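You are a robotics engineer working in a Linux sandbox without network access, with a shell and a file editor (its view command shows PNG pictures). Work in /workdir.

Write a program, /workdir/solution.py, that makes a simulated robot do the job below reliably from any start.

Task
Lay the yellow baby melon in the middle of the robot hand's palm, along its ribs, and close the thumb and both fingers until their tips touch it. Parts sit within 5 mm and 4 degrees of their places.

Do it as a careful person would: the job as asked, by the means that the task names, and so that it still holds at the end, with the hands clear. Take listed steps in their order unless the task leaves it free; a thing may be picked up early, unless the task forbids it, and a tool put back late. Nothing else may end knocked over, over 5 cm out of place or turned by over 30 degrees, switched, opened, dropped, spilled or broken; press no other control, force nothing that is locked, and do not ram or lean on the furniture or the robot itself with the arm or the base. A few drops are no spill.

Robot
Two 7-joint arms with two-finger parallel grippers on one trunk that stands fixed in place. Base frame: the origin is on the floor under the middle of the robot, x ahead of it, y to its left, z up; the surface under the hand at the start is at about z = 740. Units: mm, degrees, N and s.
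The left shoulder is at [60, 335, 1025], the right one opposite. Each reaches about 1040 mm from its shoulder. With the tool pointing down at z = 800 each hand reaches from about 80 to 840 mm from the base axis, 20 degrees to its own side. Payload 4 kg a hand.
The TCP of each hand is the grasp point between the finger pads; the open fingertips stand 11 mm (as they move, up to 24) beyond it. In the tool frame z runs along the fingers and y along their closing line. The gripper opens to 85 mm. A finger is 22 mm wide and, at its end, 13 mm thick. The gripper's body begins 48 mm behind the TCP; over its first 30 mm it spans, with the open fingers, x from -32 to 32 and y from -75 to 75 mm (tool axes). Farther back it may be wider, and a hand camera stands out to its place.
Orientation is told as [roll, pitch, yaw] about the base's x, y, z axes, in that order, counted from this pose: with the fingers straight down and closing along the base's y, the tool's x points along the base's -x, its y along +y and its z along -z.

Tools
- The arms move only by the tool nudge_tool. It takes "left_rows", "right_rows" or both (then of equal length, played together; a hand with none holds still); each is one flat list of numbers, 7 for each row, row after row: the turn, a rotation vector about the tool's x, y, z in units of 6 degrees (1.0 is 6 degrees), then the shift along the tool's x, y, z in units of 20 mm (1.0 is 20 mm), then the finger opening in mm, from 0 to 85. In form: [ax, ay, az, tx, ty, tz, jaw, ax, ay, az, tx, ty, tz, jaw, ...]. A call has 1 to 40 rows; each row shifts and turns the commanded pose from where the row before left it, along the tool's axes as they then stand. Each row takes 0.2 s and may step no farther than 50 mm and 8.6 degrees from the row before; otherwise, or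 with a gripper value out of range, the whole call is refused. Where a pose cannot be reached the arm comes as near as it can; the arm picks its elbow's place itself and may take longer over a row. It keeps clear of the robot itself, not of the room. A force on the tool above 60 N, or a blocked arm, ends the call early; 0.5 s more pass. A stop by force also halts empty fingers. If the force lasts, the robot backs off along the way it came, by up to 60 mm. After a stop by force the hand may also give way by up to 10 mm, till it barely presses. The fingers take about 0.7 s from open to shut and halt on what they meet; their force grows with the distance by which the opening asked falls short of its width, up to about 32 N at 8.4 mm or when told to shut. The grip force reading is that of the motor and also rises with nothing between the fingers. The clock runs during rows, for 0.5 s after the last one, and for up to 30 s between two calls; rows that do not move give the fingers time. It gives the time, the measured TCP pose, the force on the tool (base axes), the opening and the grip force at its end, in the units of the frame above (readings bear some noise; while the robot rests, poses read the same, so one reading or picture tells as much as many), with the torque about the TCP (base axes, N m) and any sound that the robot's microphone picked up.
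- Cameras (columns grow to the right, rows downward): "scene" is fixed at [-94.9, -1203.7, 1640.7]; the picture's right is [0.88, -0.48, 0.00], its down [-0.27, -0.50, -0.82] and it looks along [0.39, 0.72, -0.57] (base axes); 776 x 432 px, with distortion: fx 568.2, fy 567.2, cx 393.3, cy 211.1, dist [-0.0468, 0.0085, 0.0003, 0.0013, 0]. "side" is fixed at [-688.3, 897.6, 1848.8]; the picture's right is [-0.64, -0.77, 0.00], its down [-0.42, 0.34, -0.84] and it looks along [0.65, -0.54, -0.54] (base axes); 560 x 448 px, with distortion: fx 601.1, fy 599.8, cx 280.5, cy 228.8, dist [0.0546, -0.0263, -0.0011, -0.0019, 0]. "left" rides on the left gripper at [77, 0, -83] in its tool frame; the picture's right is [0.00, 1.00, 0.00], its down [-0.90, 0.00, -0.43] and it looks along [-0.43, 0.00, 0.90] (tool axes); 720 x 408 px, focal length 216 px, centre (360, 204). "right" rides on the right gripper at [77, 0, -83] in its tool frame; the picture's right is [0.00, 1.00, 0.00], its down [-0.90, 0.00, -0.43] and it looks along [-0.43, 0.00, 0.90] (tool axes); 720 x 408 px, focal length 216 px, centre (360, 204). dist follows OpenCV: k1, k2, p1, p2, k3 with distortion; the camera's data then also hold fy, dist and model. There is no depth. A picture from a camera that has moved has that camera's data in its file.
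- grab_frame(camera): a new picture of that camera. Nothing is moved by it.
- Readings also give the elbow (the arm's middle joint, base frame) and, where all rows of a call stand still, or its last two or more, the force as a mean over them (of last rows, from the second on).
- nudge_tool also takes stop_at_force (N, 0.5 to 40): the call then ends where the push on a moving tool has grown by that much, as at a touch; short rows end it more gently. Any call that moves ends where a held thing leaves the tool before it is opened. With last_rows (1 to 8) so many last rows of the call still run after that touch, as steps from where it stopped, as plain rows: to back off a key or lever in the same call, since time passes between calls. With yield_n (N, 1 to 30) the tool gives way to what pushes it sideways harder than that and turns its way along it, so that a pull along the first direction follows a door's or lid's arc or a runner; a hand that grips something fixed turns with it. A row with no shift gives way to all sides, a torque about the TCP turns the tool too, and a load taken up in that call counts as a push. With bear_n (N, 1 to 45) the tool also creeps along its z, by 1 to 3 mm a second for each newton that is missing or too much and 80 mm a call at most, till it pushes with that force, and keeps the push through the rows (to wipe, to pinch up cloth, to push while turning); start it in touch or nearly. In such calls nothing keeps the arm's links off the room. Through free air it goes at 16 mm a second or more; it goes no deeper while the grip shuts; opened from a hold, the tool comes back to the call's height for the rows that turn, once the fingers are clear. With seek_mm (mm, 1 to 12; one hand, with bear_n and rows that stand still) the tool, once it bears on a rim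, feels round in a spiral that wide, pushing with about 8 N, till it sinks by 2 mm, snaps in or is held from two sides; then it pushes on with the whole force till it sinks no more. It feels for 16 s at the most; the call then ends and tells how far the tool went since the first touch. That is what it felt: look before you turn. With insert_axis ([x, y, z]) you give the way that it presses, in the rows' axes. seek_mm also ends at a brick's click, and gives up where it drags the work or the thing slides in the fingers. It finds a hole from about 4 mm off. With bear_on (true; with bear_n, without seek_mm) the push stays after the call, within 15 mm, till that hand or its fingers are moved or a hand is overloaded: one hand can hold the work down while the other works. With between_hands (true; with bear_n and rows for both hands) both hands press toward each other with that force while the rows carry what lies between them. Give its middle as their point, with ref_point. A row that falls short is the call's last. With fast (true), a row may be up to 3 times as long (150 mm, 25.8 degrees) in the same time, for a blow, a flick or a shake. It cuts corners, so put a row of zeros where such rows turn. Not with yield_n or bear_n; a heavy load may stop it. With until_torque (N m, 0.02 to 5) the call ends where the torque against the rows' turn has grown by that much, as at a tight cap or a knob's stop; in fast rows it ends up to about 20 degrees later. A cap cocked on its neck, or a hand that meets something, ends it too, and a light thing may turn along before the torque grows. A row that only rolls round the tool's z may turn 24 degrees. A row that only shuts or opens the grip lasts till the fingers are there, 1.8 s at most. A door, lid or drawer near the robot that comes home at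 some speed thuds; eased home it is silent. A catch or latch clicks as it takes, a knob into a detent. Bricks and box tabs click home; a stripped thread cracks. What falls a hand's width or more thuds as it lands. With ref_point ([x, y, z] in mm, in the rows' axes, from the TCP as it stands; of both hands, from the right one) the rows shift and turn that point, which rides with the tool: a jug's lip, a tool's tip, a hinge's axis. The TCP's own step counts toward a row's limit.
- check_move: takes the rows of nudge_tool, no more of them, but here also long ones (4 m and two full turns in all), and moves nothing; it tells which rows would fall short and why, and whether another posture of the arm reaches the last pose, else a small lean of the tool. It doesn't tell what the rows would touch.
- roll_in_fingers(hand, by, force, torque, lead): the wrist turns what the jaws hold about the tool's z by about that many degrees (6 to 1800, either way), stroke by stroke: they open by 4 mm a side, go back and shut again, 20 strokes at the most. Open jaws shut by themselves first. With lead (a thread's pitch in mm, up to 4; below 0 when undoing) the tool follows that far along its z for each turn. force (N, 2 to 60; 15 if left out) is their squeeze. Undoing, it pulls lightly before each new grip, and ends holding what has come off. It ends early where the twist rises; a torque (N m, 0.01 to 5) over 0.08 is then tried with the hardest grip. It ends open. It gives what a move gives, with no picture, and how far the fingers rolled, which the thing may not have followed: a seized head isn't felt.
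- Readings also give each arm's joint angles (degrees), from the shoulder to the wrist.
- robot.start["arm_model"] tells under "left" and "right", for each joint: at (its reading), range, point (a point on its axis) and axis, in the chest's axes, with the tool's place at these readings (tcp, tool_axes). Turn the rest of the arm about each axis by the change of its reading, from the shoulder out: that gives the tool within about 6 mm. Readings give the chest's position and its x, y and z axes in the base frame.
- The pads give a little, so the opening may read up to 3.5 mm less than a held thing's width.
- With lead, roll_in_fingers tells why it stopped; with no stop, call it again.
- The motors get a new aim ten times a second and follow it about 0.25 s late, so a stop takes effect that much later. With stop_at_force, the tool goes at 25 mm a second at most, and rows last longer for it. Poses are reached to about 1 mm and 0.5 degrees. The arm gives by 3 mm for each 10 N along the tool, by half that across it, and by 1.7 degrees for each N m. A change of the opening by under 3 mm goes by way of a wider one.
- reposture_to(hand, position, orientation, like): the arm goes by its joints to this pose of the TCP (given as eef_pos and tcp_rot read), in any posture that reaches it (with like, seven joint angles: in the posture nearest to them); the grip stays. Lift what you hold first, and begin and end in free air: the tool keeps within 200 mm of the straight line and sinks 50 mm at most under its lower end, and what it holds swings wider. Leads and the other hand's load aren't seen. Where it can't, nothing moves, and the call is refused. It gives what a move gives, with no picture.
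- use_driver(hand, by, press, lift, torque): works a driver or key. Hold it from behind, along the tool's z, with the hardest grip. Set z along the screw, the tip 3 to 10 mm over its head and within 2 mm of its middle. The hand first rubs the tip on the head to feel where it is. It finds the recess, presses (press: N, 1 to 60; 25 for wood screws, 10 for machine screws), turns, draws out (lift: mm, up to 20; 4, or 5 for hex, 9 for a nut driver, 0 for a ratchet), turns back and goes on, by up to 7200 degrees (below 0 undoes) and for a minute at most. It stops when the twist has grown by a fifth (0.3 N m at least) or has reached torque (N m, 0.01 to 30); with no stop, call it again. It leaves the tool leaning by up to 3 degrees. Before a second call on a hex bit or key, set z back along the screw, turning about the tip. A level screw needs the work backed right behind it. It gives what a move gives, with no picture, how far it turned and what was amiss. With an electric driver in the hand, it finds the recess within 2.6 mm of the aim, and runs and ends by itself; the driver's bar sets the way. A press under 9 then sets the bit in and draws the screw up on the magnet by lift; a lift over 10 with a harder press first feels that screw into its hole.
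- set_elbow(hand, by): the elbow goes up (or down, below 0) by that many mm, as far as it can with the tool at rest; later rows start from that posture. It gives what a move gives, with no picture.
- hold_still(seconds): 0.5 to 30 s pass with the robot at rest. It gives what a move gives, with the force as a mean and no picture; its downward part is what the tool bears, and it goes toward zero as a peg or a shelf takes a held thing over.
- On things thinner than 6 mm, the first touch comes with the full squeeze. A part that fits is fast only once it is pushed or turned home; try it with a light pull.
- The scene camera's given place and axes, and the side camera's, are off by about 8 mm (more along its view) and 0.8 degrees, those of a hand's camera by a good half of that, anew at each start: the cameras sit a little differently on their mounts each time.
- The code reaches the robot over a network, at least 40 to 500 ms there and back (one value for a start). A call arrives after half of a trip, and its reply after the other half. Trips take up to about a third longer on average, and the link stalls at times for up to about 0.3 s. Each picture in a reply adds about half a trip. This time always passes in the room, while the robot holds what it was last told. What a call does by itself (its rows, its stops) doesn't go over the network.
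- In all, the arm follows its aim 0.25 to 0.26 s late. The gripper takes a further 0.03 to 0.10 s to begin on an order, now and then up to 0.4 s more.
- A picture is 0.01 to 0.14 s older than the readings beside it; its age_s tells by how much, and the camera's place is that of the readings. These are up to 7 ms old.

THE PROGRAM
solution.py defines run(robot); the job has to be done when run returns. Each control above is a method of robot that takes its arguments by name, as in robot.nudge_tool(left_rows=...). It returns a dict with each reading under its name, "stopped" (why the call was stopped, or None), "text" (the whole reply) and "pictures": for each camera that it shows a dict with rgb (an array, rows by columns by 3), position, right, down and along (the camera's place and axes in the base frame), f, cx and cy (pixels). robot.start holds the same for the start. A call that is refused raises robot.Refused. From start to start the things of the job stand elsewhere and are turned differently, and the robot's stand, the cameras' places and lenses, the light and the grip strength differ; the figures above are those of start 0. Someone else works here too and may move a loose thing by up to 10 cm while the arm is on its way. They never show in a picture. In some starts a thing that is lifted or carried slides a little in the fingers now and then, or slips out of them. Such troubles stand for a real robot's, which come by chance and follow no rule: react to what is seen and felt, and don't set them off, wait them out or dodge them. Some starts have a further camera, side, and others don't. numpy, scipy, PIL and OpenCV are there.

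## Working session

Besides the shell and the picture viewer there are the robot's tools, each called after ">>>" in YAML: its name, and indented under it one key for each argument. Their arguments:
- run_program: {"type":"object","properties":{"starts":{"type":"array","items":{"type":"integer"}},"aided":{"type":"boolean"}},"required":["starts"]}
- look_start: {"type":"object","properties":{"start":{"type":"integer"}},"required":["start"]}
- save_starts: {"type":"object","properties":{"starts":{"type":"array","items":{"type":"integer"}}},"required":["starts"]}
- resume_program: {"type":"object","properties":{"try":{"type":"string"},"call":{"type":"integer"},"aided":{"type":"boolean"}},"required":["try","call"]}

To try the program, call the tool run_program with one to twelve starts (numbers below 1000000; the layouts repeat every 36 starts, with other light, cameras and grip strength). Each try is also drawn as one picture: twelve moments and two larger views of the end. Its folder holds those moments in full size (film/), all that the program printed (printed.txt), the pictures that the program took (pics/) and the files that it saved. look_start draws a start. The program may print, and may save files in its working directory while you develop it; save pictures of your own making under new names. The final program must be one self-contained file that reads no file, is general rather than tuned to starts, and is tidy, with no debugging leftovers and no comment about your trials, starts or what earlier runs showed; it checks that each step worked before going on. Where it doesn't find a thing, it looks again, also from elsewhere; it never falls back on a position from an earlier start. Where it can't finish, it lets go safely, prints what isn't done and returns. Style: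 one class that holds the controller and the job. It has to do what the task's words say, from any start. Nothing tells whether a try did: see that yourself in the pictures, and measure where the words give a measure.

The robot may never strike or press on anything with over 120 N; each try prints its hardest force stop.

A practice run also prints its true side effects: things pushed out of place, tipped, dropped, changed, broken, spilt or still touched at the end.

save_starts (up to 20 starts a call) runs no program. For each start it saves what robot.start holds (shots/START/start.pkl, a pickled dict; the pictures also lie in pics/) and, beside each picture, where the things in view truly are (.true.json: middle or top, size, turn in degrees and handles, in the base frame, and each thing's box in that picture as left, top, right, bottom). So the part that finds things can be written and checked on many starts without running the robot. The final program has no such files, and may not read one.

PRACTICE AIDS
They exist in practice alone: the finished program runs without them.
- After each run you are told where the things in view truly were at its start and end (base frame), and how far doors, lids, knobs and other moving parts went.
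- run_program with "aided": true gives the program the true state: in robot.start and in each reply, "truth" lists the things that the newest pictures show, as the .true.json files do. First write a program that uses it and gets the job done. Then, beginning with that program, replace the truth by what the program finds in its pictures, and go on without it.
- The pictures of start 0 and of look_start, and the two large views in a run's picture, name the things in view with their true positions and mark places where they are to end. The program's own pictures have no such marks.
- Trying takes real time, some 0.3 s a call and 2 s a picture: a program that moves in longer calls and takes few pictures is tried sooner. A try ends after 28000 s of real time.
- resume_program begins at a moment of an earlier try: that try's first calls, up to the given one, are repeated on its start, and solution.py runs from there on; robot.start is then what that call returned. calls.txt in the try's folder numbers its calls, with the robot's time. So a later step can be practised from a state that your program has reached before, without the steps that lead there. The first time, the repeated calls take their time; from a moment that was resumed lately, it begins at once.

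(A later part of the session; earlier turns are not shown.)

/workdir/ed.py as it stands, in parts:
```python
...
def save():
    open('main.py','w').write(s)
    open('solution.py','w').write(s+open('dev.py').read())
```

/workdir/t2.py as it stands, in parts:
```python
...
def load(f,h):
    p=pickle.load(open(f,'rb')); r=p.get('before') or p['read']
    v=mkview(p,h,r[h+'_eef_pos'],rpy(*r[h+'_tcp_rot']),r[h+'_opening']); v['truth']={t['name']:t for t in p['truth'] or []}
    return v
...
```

>>> run_program:
  starts: [7013,48271,90125,161803,246813,333667,470011,555013,692837,738291,851063,987001]

```text
start 7013: the program ran to its end; ended at 346 s after 160 calls; force stops 0; side effects: none; picture: runs/039_start7013/film.png
truly, at the start (base frame, mm): baby melon middle [566.0, 19.0, 767.0], turned -27.0 degrees; robot front finger middle [452.0, -250.0, 826.0], turned to -0.0 degrees (shut 0.0, open 96.0); robot back finger middle [487.0, -250.0, 826.0], turned to -0.0 degrees (shut 0.0, open 96.0); robot thumb middle [470.0, -90.0, 826.0], turned to -0.0 degrees (shut 0.0, open 96.0); melon rest middle [440.0, 80.0, 744.0], turned -90.0 degrees; leaflet middle [724.0, -320.0, 873.0], turned -110.0 degrees
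truly, at the end (base frame, mm): baby melon middle [469.0, -170.0, 850.0], turned -1.0 degrees; robot front finger middle [452.0, -211.0, 851.0], turned to 80.9 degrees (shut 0.0, open 96.0); robot back finger middle [487.0, -211.0, 851.0], turned to 81.1 degrees (shut 0.0, open 96.0); robot thumb middle [470.0, -129.0, 851.0], turned to 80.3 degrees (shut 0.0, open 96.0)
truly, parts that move: robot front finger turns from 0 (shut) to 96 (open) degrees: -0 at the start, -0 to 81.3 on the way, 80.9 at the end; robot back finger turns from 0 (shut) to 96 (open) degrees: -0 at the start, -0 to 81.4 on the way, 81.1 at the end; robot thumb turns from 0 (shut) to 96 (open) degrees: -0 at the start, -0 to 80.5 on the way, 80.3 at the end
Something stopped the gripper.
The melon lies in the palm, and the thumb and both fingers touch it.

start 48271: the program ran to its end; ended at 266 s after 140 calls; force stops 0; side effects: none; picture: runs/039_start48271/film.png
truly, at the start (base frame, mm): baby melon middle [486.0, 306.0, 767.0], turned 66.0 degrees; robot front finger middle [403.0, -100.0, 826.0], turned to -0.0 degrees (shut 0.0, open 96.0); robot back finger middle [438.0, -100.0, 826.0], turned to -0.0 degrees (shut 0.0, open 96.0); robot thumb middle [420.0, 60.0, 826.0], turned to -0.0 degrees (shut 0.0, open 96.0); melon rest middle [390.0, 230.0, 744.0], turned -90.0 degrees; leaflet middle [670.0, -196.0, 873.0], turned -102.0 degrees
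truly, at the end (base frame, mm): baby melon middle [419.0, -20.0, 851.0], turned 1.0 degrees; melon rest middle [390.0, 230.0, 744.0], turned -90.0 degrees
truly, parts that move: robot front finger turns from 0 (shut) to 96 (open) degrees: -0 at the start, -0 to 80.7 on the way, 80.6 at the end; robot back finger turns from 0 (shut) to 96 (open) degrees: -0 at the start, -0 to 81.6 on the way, 81.5 at the end; robot thumb turns from 0 (shut) to 96 (open) degrees: -0 at the start, -0 to 81 on the way, 80.6 at the end
The melon lies in the palm, and the thumb and both fingers touch it.

start 90125: the program ran to its end; ended at 280 s after 138 calls; force stops 0; side effects: none; picture: runs/039_start90125/film.png
truly, at the start (base frame, mm): baby melon middle [487.0, 218.0, 767.0], turned -29.0 degrees; robot back finger middle [437.0, -200.0, 826.0], turned to -0.0 degrees (shut 0.0, open 96.0); robot front finger middle [402.0, -200.0, 826.0], turned to -0.0 degrees (shut 0.0, open 96.0); leaflet middle [633.0, -382.0, 873.0], turned -97.0 degrees; robot thumb middle [420.0, -40.0, 826.0], turned to -0.0 degrees (shut 0.0, open 96.0); melon rest middle [361.0, 122.0, 744.0], turned -63.0 degrees
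truly, at the end (base frame, mm): baby melon middle [421.0, -120.0, 851.0], turned 0.0 degrees; robot front finger middle [402.0, -161.0, 851.0], turned to 81.1 degrees (shut 0.0, open 96.0); leaflet middle [633.0, -382.0, 873.0], turned -97.0 degrees; robot back finger middle [437.0, -161.0, 851.0], turned to 80.7 degrees (shut 0.0, open 96.0)
truly, parts that move: robot back finger turns from 0 (shut) to 96 (open) degrees: -0 at the start, -0 to 80.9 on the way, 80.7 at the end; robot front finger turns from 0 (shut) to 96 (open) degrees: -0 at the start, -0 to 81.2 on the way, 81.1 at the end; robot thumb turns from 0 (shut) to 96 (open) degrees: -0 at the start, -0 to 81.2 on the way, 81.1 at the end
The melon lies in the palm, and the thumb and both fingers touch it.

start 161803: the program ran to its end; ended at 319 s after 170 calls; force stops 0; side effects: none; picture: runs/039_start161803/film.png
truly, at the start (base frame, mm): baby melon middle [332.0, 118.0, 767.0], turned -2.0 degrees; robot back finger middle [387.0, -100.0, 826.0], turned to -0.0 degrees (shut 0.0, open 96.0); robot front finger middle [352.0, -100.0, 826.0], turned to -0.0 degrees (shut 0.0, open 96.0); robot thumb middle [370.0, 60.0, 826.0], turned to -0.0 degrees (shut 0.0, open 96.0); melon rest middle [340.0, 230.0, 744.0], turned -90.0 degrees; leaflet middle [617.0, -357.0, 873.0], turned -93.0 degrees
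truly, at the end (base frame, mm): baby melon middle [370.0, -19.0, 851.0], turned 0.0 degrees; leaflet middle [617.0, -357.0, 873.0], turned -93.0 degrees; melon rest middle [340.0, 230.0, 744.0], turned -90.0 degrees
truly, parts that move: robot back finger turns from 0 (shut) to 96 (open) degrees: -0 at the start, -0 to 81.6 on the way, 81.4 at the end; robot front finger turns from 0 (shut) to 96 (open) degrees: -0 at the start, -0 to 81.1 on the way, 81 at the end; robot thumb turns from 0 (shut) to 96 (open) degrees: -0 at the start, -0 to 80.8 on the way, 80.4 at the end
The melon does not lie right in the palm yet.
The melon lies in the palm, and the thumb and both fingers touch it.

start 246813: the program ran to its end; ended at 266 s after 138 calls; force stops 0; side effects: none; picture: runs/039_start246813/film.png
truly, at the start (base frame, mm): baby melon middle [501.0, 95.0, 767.0], turned -56.0 degrees; robot back finger middle [387.0, -250.0, 826.0], turned to -0.0 degrees (shut 0.0, open 96.0); robot front finger middle [352.0, -250.0, 826.0], turned to -0.0 degrees (shut 0.0, open 96.0); robot thumb middle [370.0, -90.0, 826.0], turned to -0.0 degrees (shut 0.0, open 96.0); leaflet middle [620.0, -469.0, 873.0], turned -103.0 degrees; melon rest middle [340.0, 80.0, 744.0], turned -90.0 degrees
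truly, at the end (base frame, mm): baby melon middle [370.0, -170.0, 851.0], turned 0.0 degrees; robot front finger middle [352.0, -211.0, 851.0], turned to 81.1 degrees (shut 0.0, open 96.0); robot back finger middle [387.0, -211.0, 851.0], turned to 81.2 degrees (shut 0.0, open 96.0); leaflet middle [620.0, -469.0, 873.0], turned -103.0 degrees; robot thumb middle [370.0, -129.0, 851.0], turned to 80.5 degrees (shut 0.0, open 96.0)
truly, parts that move: robot back finger turns from 0 (shut) to 96 (open) degrees: -0 at the start, -0 to 81.4 on the way, 81.2 at the end; robot front finger turns from 0 (shut) to 96 (open) degrees: -0 at the start, -0 to 81.3 on the way, 81.1 at the end; robot thumb turns from 0 (shut) to 96 (open) degrees: -0 at the start, -0 to 80.6 on the way, 80.5 at the end
The melon lies in the palm, and the thumb and both fingers touch it.

start 333667: the program ran to its end; ended at 386 s after 166 calls; force stops 0; side effects: none; picture: runs/039_start333667/film.png
truly, at the start (base frame, mm): baby melon middle [332.0, 118.0, 767.0], turned -2.0 degrees; robot back finger middle [387.0, -100.0, 826.0], turned to -0.0 degrees (shut 0.0, open 96.0); robot front finger middle [352.0, -100.0, 826.0], turned to -0.0 degrees (shut 0.0, open 96.0); robot thumb middle [370.0, 60.0, 826.0], turned to -0.0 degrees (shut 0.0, open 96.0); leaflet middle [617.0, -357.0, 873.0], turned -93.0 degrees; melon rest middle [340.0, 230.0, 744.0], turned -90.0 degrees
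truly, at the end (base frame, mm): baby melon middle [368.0, -21.0, 851.0], turned 1.0 degrees; leaflet middle [617.0, -357.0, 873.0], turned -93.0 degrees; melon rest middle [340.0, 230.0, 744.0], turned -90.0 degrees
truly, parts that move: robot back finger turns from 0 (shut) to 96 (open) degrees: -0 at the start, -0 to 80.7 on the way, 80.6 at the end; robot front finger turns from 0 (shut) to 96 (open) degrees: -0 at the start, -0 to 79.8 on the way, 79.7 at the end; robot thumb turns from 0 (shut) to 96 (open) degrees: -0 at the start, -0 to 81.6 on the way, 81.1 at the end
The melon does not lie right in the palm yet.
The melon lies in the palm, and the thumb and both fingers touch it.

start 470011: the program ran to its end; ended at 304 s after 141 calls; force stops 0; side effects: none; picture: runs/039_start470011/film.png
truly, at the start (base frame, mm): baby melon middle [486.0, 306.0, 767.0], turned 66.0 degrees; robot thumb middle [420.0, 60.0, 826.0], turned to -0.0 degrees (shut 0.0, open 96.0); robot front finger middle [402.0, -100.0, 826.0], turned to -0.0 degrees (shut 0.0, open 96.0); robot back finger middle [437.0, -100.0, 826.0], turned to -0.0 degrees (shut 0.0, open 96.0); melon rest middle [390.0, 230.0, 744.0], turned -90.0 degrees; leaflet middle [669.0, -196.0, 873.0], turned -102.0 degrees
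truly, at the end (base frame, mm): baby melon middle [419.0, -20.0, 851.0], turned 0.0 degrees; melon rest middle [390.0, 230.0, 744.0], turned -90.0 degrees
truly, parts that move: robot thumb turns from 0 (shut) to 96 (open) degrees: -0 at the start, -0 to 81.7 on the way, 80.9 at the end; robot front finger turns from 0 (shut) to 96 (open) degrees: -0 at the start, -0 to 80.4 on the way, 80.4 at the end; robot back finger turns from 0 (shut) to 96 (open) degrees: -0 at the start, -0 to 81.2 on the way, 81 at the end
The melon lies in the palm, and the thumb and both fingers touch it.

start 555013: the program ran to its end; ended at 296 s after 133 calls; force stops 0; side effects: none; picture: runs/039_start555013/film.png
truly, at the start (base frame, mm): baby melon middle [485.0, 103.0, 767.0], turned -32.0 degrees; robot back finger middle [387.0, -150.0, 826.0], turned to -0.0 degrees (shut 0.0, open 96.0); robot front finger middle [352.0, -150.0, 826.0], turned to -0.0 degrees (shut 0.0, open 96.0); robot thumb middle [370.0, 10.0, 826.0], turned to -0.0 degrees (shut 0.0, open 96.0); melon rest middle [340.0, 180.0, 744.0], turned -90.0 degrees; leaflet middle [723.0, -355.0, 873.0], turned -89.0 degrees
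truly, at the end (base frame, mm): baby melon middle [369.0, -69.0, 851.0], turned -1.0 degrees; robot front finger middle [352.0, -111.0, 851.0], turned to 81.5 degrees (shut 0.0, open 96.0); robot back finger middle [387.0, -111.0, 851.0], turned to 81.7 degrees (shut 0.0, open 96.0)
truly, parts that move: robot back finger turns from 0 (shut) to 96 (open) degrees: -0 at the start, -0 to 81.9 on the way, 81.7 at the end; robot front finger turns from 0 (shut) to 96 (open) degrees: -0 at the start, -0 to 81.6 on the way, 81.5 at the end; robot thumb turns from 0 (shut) to 96 (open) degrees: -0 at the start, -0 to 80.4 on the way, 79.9 at the end
The melon lies in the palm, and the thumb and both fingers touch it.

start 692837: the program ran to its end; ended at 316 s after 139 calls; force stops 0; side effects: none; picture: runs/039_start692837/film.png
truly, at the start (base frame, mm): baby melon middle [487.0, 218.0, 767.0], turned -29.0 degrees; robot back finger middle [437.0, -200.0, 826.0], turned to -0.0 degrees (shut 0.0, open 96.0); robot front finger middle [402.0, -200.0, 826.0], turned to -0.0 degrees (shut 0.0, open 96.0); robot thumb middle [420.0, -40.0, 826.0], turned to -0.0 degrees (shut 0.0, open 96.0); leaflet middle [633.0, -382.0, 873.0], turned -97.0 degrees; melon rest middle [361.0, 122.0, 744.0], turned -63.0 degrees
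truly, at the end (base frame, mm): baby melon middle [419.0, -121.0, 851.0], turned 1.0 degrees; robot front finger middle [402.0, -161.0, 851.0], turned to 80.5 degrees (shut 0.0, open 96.0); leaflet middle [633.0, -382.0, 873.0], turned -97.0 degrees; robot back finger middle [437.0, -161.0, 851.0], turned to 81.0 degrees (shut 0.0, open 96.0)
truly, parts that move: robot back finger turns from 0 (shut) to 96 (open) degrees: -0 at the start, -0 to 81.2 on the way, 81 at the end; robot front finger turns from 0 (shut) to 96 (open) degrees: -0 at the start, -0 to 80.7 on the way, 80.5 at the end; robot thumb turns from 0 (shut) to 96 (open) degrees: -0 at the start, -0 to 81.3 on the way, 81.2 at the end
The melon lies in the palm, and the thumb and both fingers touch it.

start 738291: the program ran to its end; ended at 283 s after 141 calls; force stops 0; side effects: none; picture: runs/039_start738291/film.png
truly, at the start (base frame, mm): baby melon middle [439.0, 185.0, 767.0], turned 69.0 degrees; robot back finger middle [387.0, -200.0, 826.0], turned to -0.0 degrees (shut 0.0, open 96.0); robot thumb middle [370.0, -40.0, 826.0], turned to -0.0 degrees (shut 0.0, open 96.0); robot front finger middle [352.0, -200.0, 826.0], turned to -0.0 degrees (shut 0.0, open 96.0); leaflet middle [650.0, -273.0, 873.0], turned -70.0 degrees; melon rest middle [340.0, 130.0, 744.0], turned -90.0 degrees
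truly, at the end (base frame, mm): baby melon middle [368.0, -119.0, 851.0], turned -1.0 degrees; robot front finger middle [352.0, -161.0, 851.0], turned to 81.2 degrees (shut 0.0, open 96.0); robot back finger middle [387.0, -161.0, 851.0], turned to 81.9 degrees (shut 0.0, open 96.0)
truly, parts that move: robot back finger turns from 0 (shut) to 96 (open) degrees: -0 at the start, -0 to 82.1 on the way, 81.9 at the end; robot thumb turns from 0 (shut) to 96 (open) degrees: -0 at the start, -0 to 80.2 on the way, 80.1 at the end; robot front finger turns from 0 (shut) to 96 (open) degrees: -0 at the start, -0 to 81.5 on the way, 81.2 at the end
The melon lies in the palm, and the thumb and both fingers touch it.

start 851063: the program ran to its end; ended at 319 s after 163 calls; force stops 0; side effects: none; picture: runs/039_start851063/film.png
truly, at the start (base frame, mm): baby melon middle [408.0, 260.0, 767.0], turned 140.0 degrees; robot back finger middle [437.0, -200.0, 826.0], turned to -0.0 degrees (shut 0.0, open 96.0); robot front finger middle [402.0, -200.0, 826.0], turned to -0.0 degrees (shut 0.0, open 96.0); robot thumb middle [420.0, -40.0, 826.0], turned to -0.0 degrees (shut 0.0, open 96.0); melon rest middle [390.0, 130.0, 744.0], turned -90.0 degrees
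truly, at the end (base frame, mm): baby melon middle [418.0, -121.0, 851.0], turned -179.0 degrees; robot front finger middle [402.0, -162.0, 851.0], turned to 80.3 degrees (shut 0.0, open 96.0); robot back finger middle [437.0, -161.0, 851.0], turned to 81.0 degrees (shut 0.0, open 96.0); leaflet middle [689.0, -456.0, 873.0], turned -87.0 degrees
truly, parts that move: robot back finger turns from 0 (shut) to 96 (open) degrees: -0 at the start, -0 to 81.2 on the way, 81 at the end; robot front finger turns from 0 (shut) to 96 (open) degrees: -0 at the start, -0 to 80.5 on the way, 80.3 at the end; robot thumb turns from 0 (shut) to 96 (open) degrees: -0 at the start, -0 to 81.1 on the way, 80.9 at the end
The melon does not lie right in the palm yet.
The melon lies in the palm, and the thumb and both fingers touch it.

start 987001: the program ran to its end; ended at 288 s after 161 calls; force stops 0; side effects: none; picture: runs/039_start987001/film.png
truly, at the start (base frame, mm): baby melon middle [335.0, 67.0, 767.0], turned -68.0 degrees; robot front finger middle [402.0, -200.0, 826.0], turned to -0.0 degrees (shut 0.0, open 96.0); robot back finger middle [437.0, -200.0, 826.0], turned to -0.0 degrees (shut 0.0, open 96.0); melon rest middle [390.0, 130.0, 744.0], turned -90.0 degrees; robot thumb middle [420.0, -40.0, 826.0], turned to -0.0 degrees (shut 0.0, open 96.0); leaflet middle [715.0, -301.0, 873.0], turned -93.0 degrees
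truly, at the end (base frame, mm): baby melon middle [422.0, -119.0, 851.0], turned -180.0 degrees; robot front finger middle [402.0, -161.0, 851.0], turned to 81.9 degrees (shut 0.0, open 96.0); robot back finger middle [437.0, -161.0, 851.0], turned to 81.2 degrees (shut 0.0, open 96.0)
truly, parts that move: robot front finger turns from 0 (shut) to 96 (open) degrees: -0 at the start, -0 to 82.1 on the way, 81.9 at the end; robot back finger turns from 0 (shut) to 96 (open) degrees: -0 at the start, -0 to 81.4 on the way, 81.2 at the end; robot thumb turns from 0 (shut) to 96 (open) degrees: -0 at the start, -0 to 80.4 on the way, 80 at the end
The melon is not where it was.
The melon lies in the palm, and the thumb and both fingers touch it.
```

```bash
cd /workdir; sed -n 28,66p runs/039_start7013/calls.txt | tr '\n' ';'; echo; python - <<'E'
from PIL import Image
import numpy as np,glob,json
fs=sorted(f for f in glob.glob('runs/039_start7013/pics/*.png') if '/000' not in f)[5:14]
for f in fs: print(f, np.round(json.load(open(f[:-4]+'.json'))['position']))
ims=[np.array(Image.open(f).convert('RGB')) for f in fs]
Image.fromarray(np.vstack([np.hstack(ims[i:i+3]) for i in range(0,9,3)])).save('v/f7013.png')
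E
md5sum solution.py runs/03[5-9]_start*/solution.py | awk '{print $1}' | sort | uniq -c; for k in "slipped" "not where" "does not lie right" "Stopped" "missed" "Something stopped" "both fingers touch"; do echo "$k: $(grep -l "$k" runs/03[5-9]_start*/printed.txt | wc -l) tries, $(cat runs/03[5-9]_start*/printed.txt | grep -c "$k") times"; done
```

```text
28 77.8 s nudge_tool;29 78.2 s grab_frame;30 78.9 s check_move;31 82.6 s nudge_tool;32 83.0 s grab_frame;33 87.4 s nudge_tool;34 87.8 s check_move;35 90.0 s nudge_tool;36 91.3 s nudge_tool;37 91.7 s grab_frame;38 95.6 s nudge_tool;39 97.7 s nudge_tool;40 99.6 s nudge_tool;41 100.0 s check_move;42 102.1 s nudge_tool;43 102.5 s grab_frame;44 103.2 s check_move;45 106.9 s nudge_tool;46 107.4 s grab_frame;47 108.1 s check_move;48 111.8 s nudge_tool;49 112.2 s grab_frame;50 113.1 s check_move;51 114.8 s nudge_tool;52 115.2 s grab_frame;53 115.9 s check_move;54 119.6 s nudge_tool;55 120.0 s grab_frame;56 120.6 s check_move;57 124.4 s nudge_tool;58 124.8 s grab_frame;59 129.0 s nudge_tool;60 129.4 s check_move;61 131.5 s nudge_tool;62 132.8 s nudge_tool;63 133.3 s grab_frame;64 138.4 s nudge_tool;65 138.8 s grab_frame;66 141.4 s nudge_tool;
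runs/039_start7013/pics/033_right.png [465.  97. 975.]
runs/039_start7013/pics/037_right.png [ 542.   -0. 1010.]
runs/039_start7013/pics/040_right.png [ 606. -106.  976.]
runs/039_start7013/pics/047_right.png [636. -16. 945.]
runs/039_start7013/pics/055_right.png [ 610. -103.  978.]
runs/039_start7013/pics/058_right.png [ 547.    4. 1009.]
runs/039_start7013/pics/062_right.png [468. 103. 977.]
runs/039_start7013/pics/066_right.png [469.  64. 974.]
runs/039_start7013/pics/069_right.png [ 542.  -42. 1012.]
     50 44291fcb37c6239ce01dbb4c508208eb
slipped: 8 tries, 11 times
not where: 7 tries, 7 times
does not lie right: 6 tries, 6 times
Stopped: 0 tries, 0 times
missed: 0 tries, 0 times
Something stopped: 1 tries, 1 times
both fingers touch: 49 tries, 49 times
```

View /workdir/v/f7013.png

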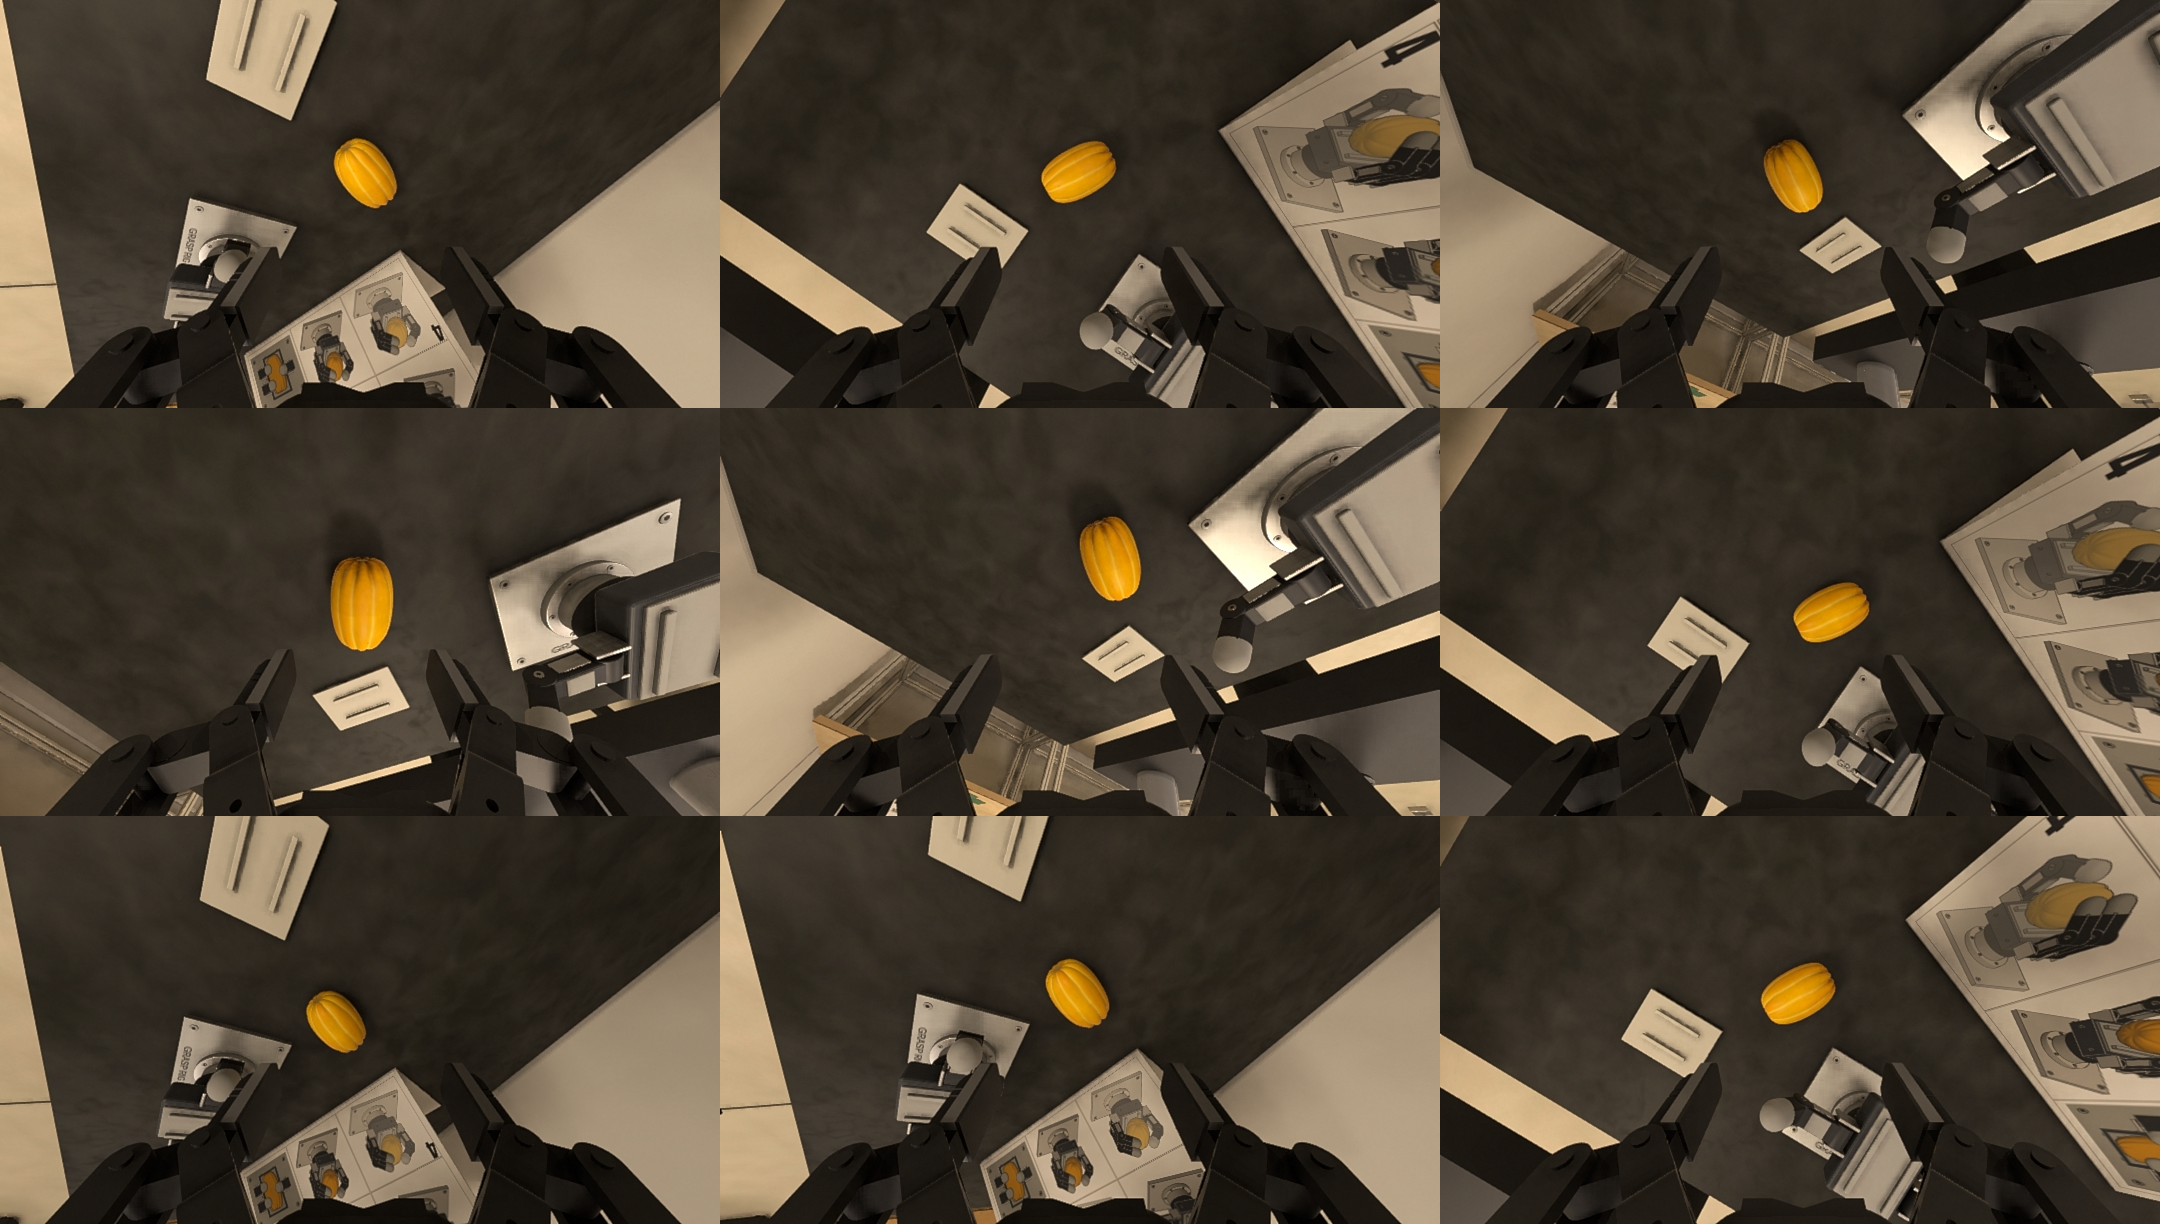

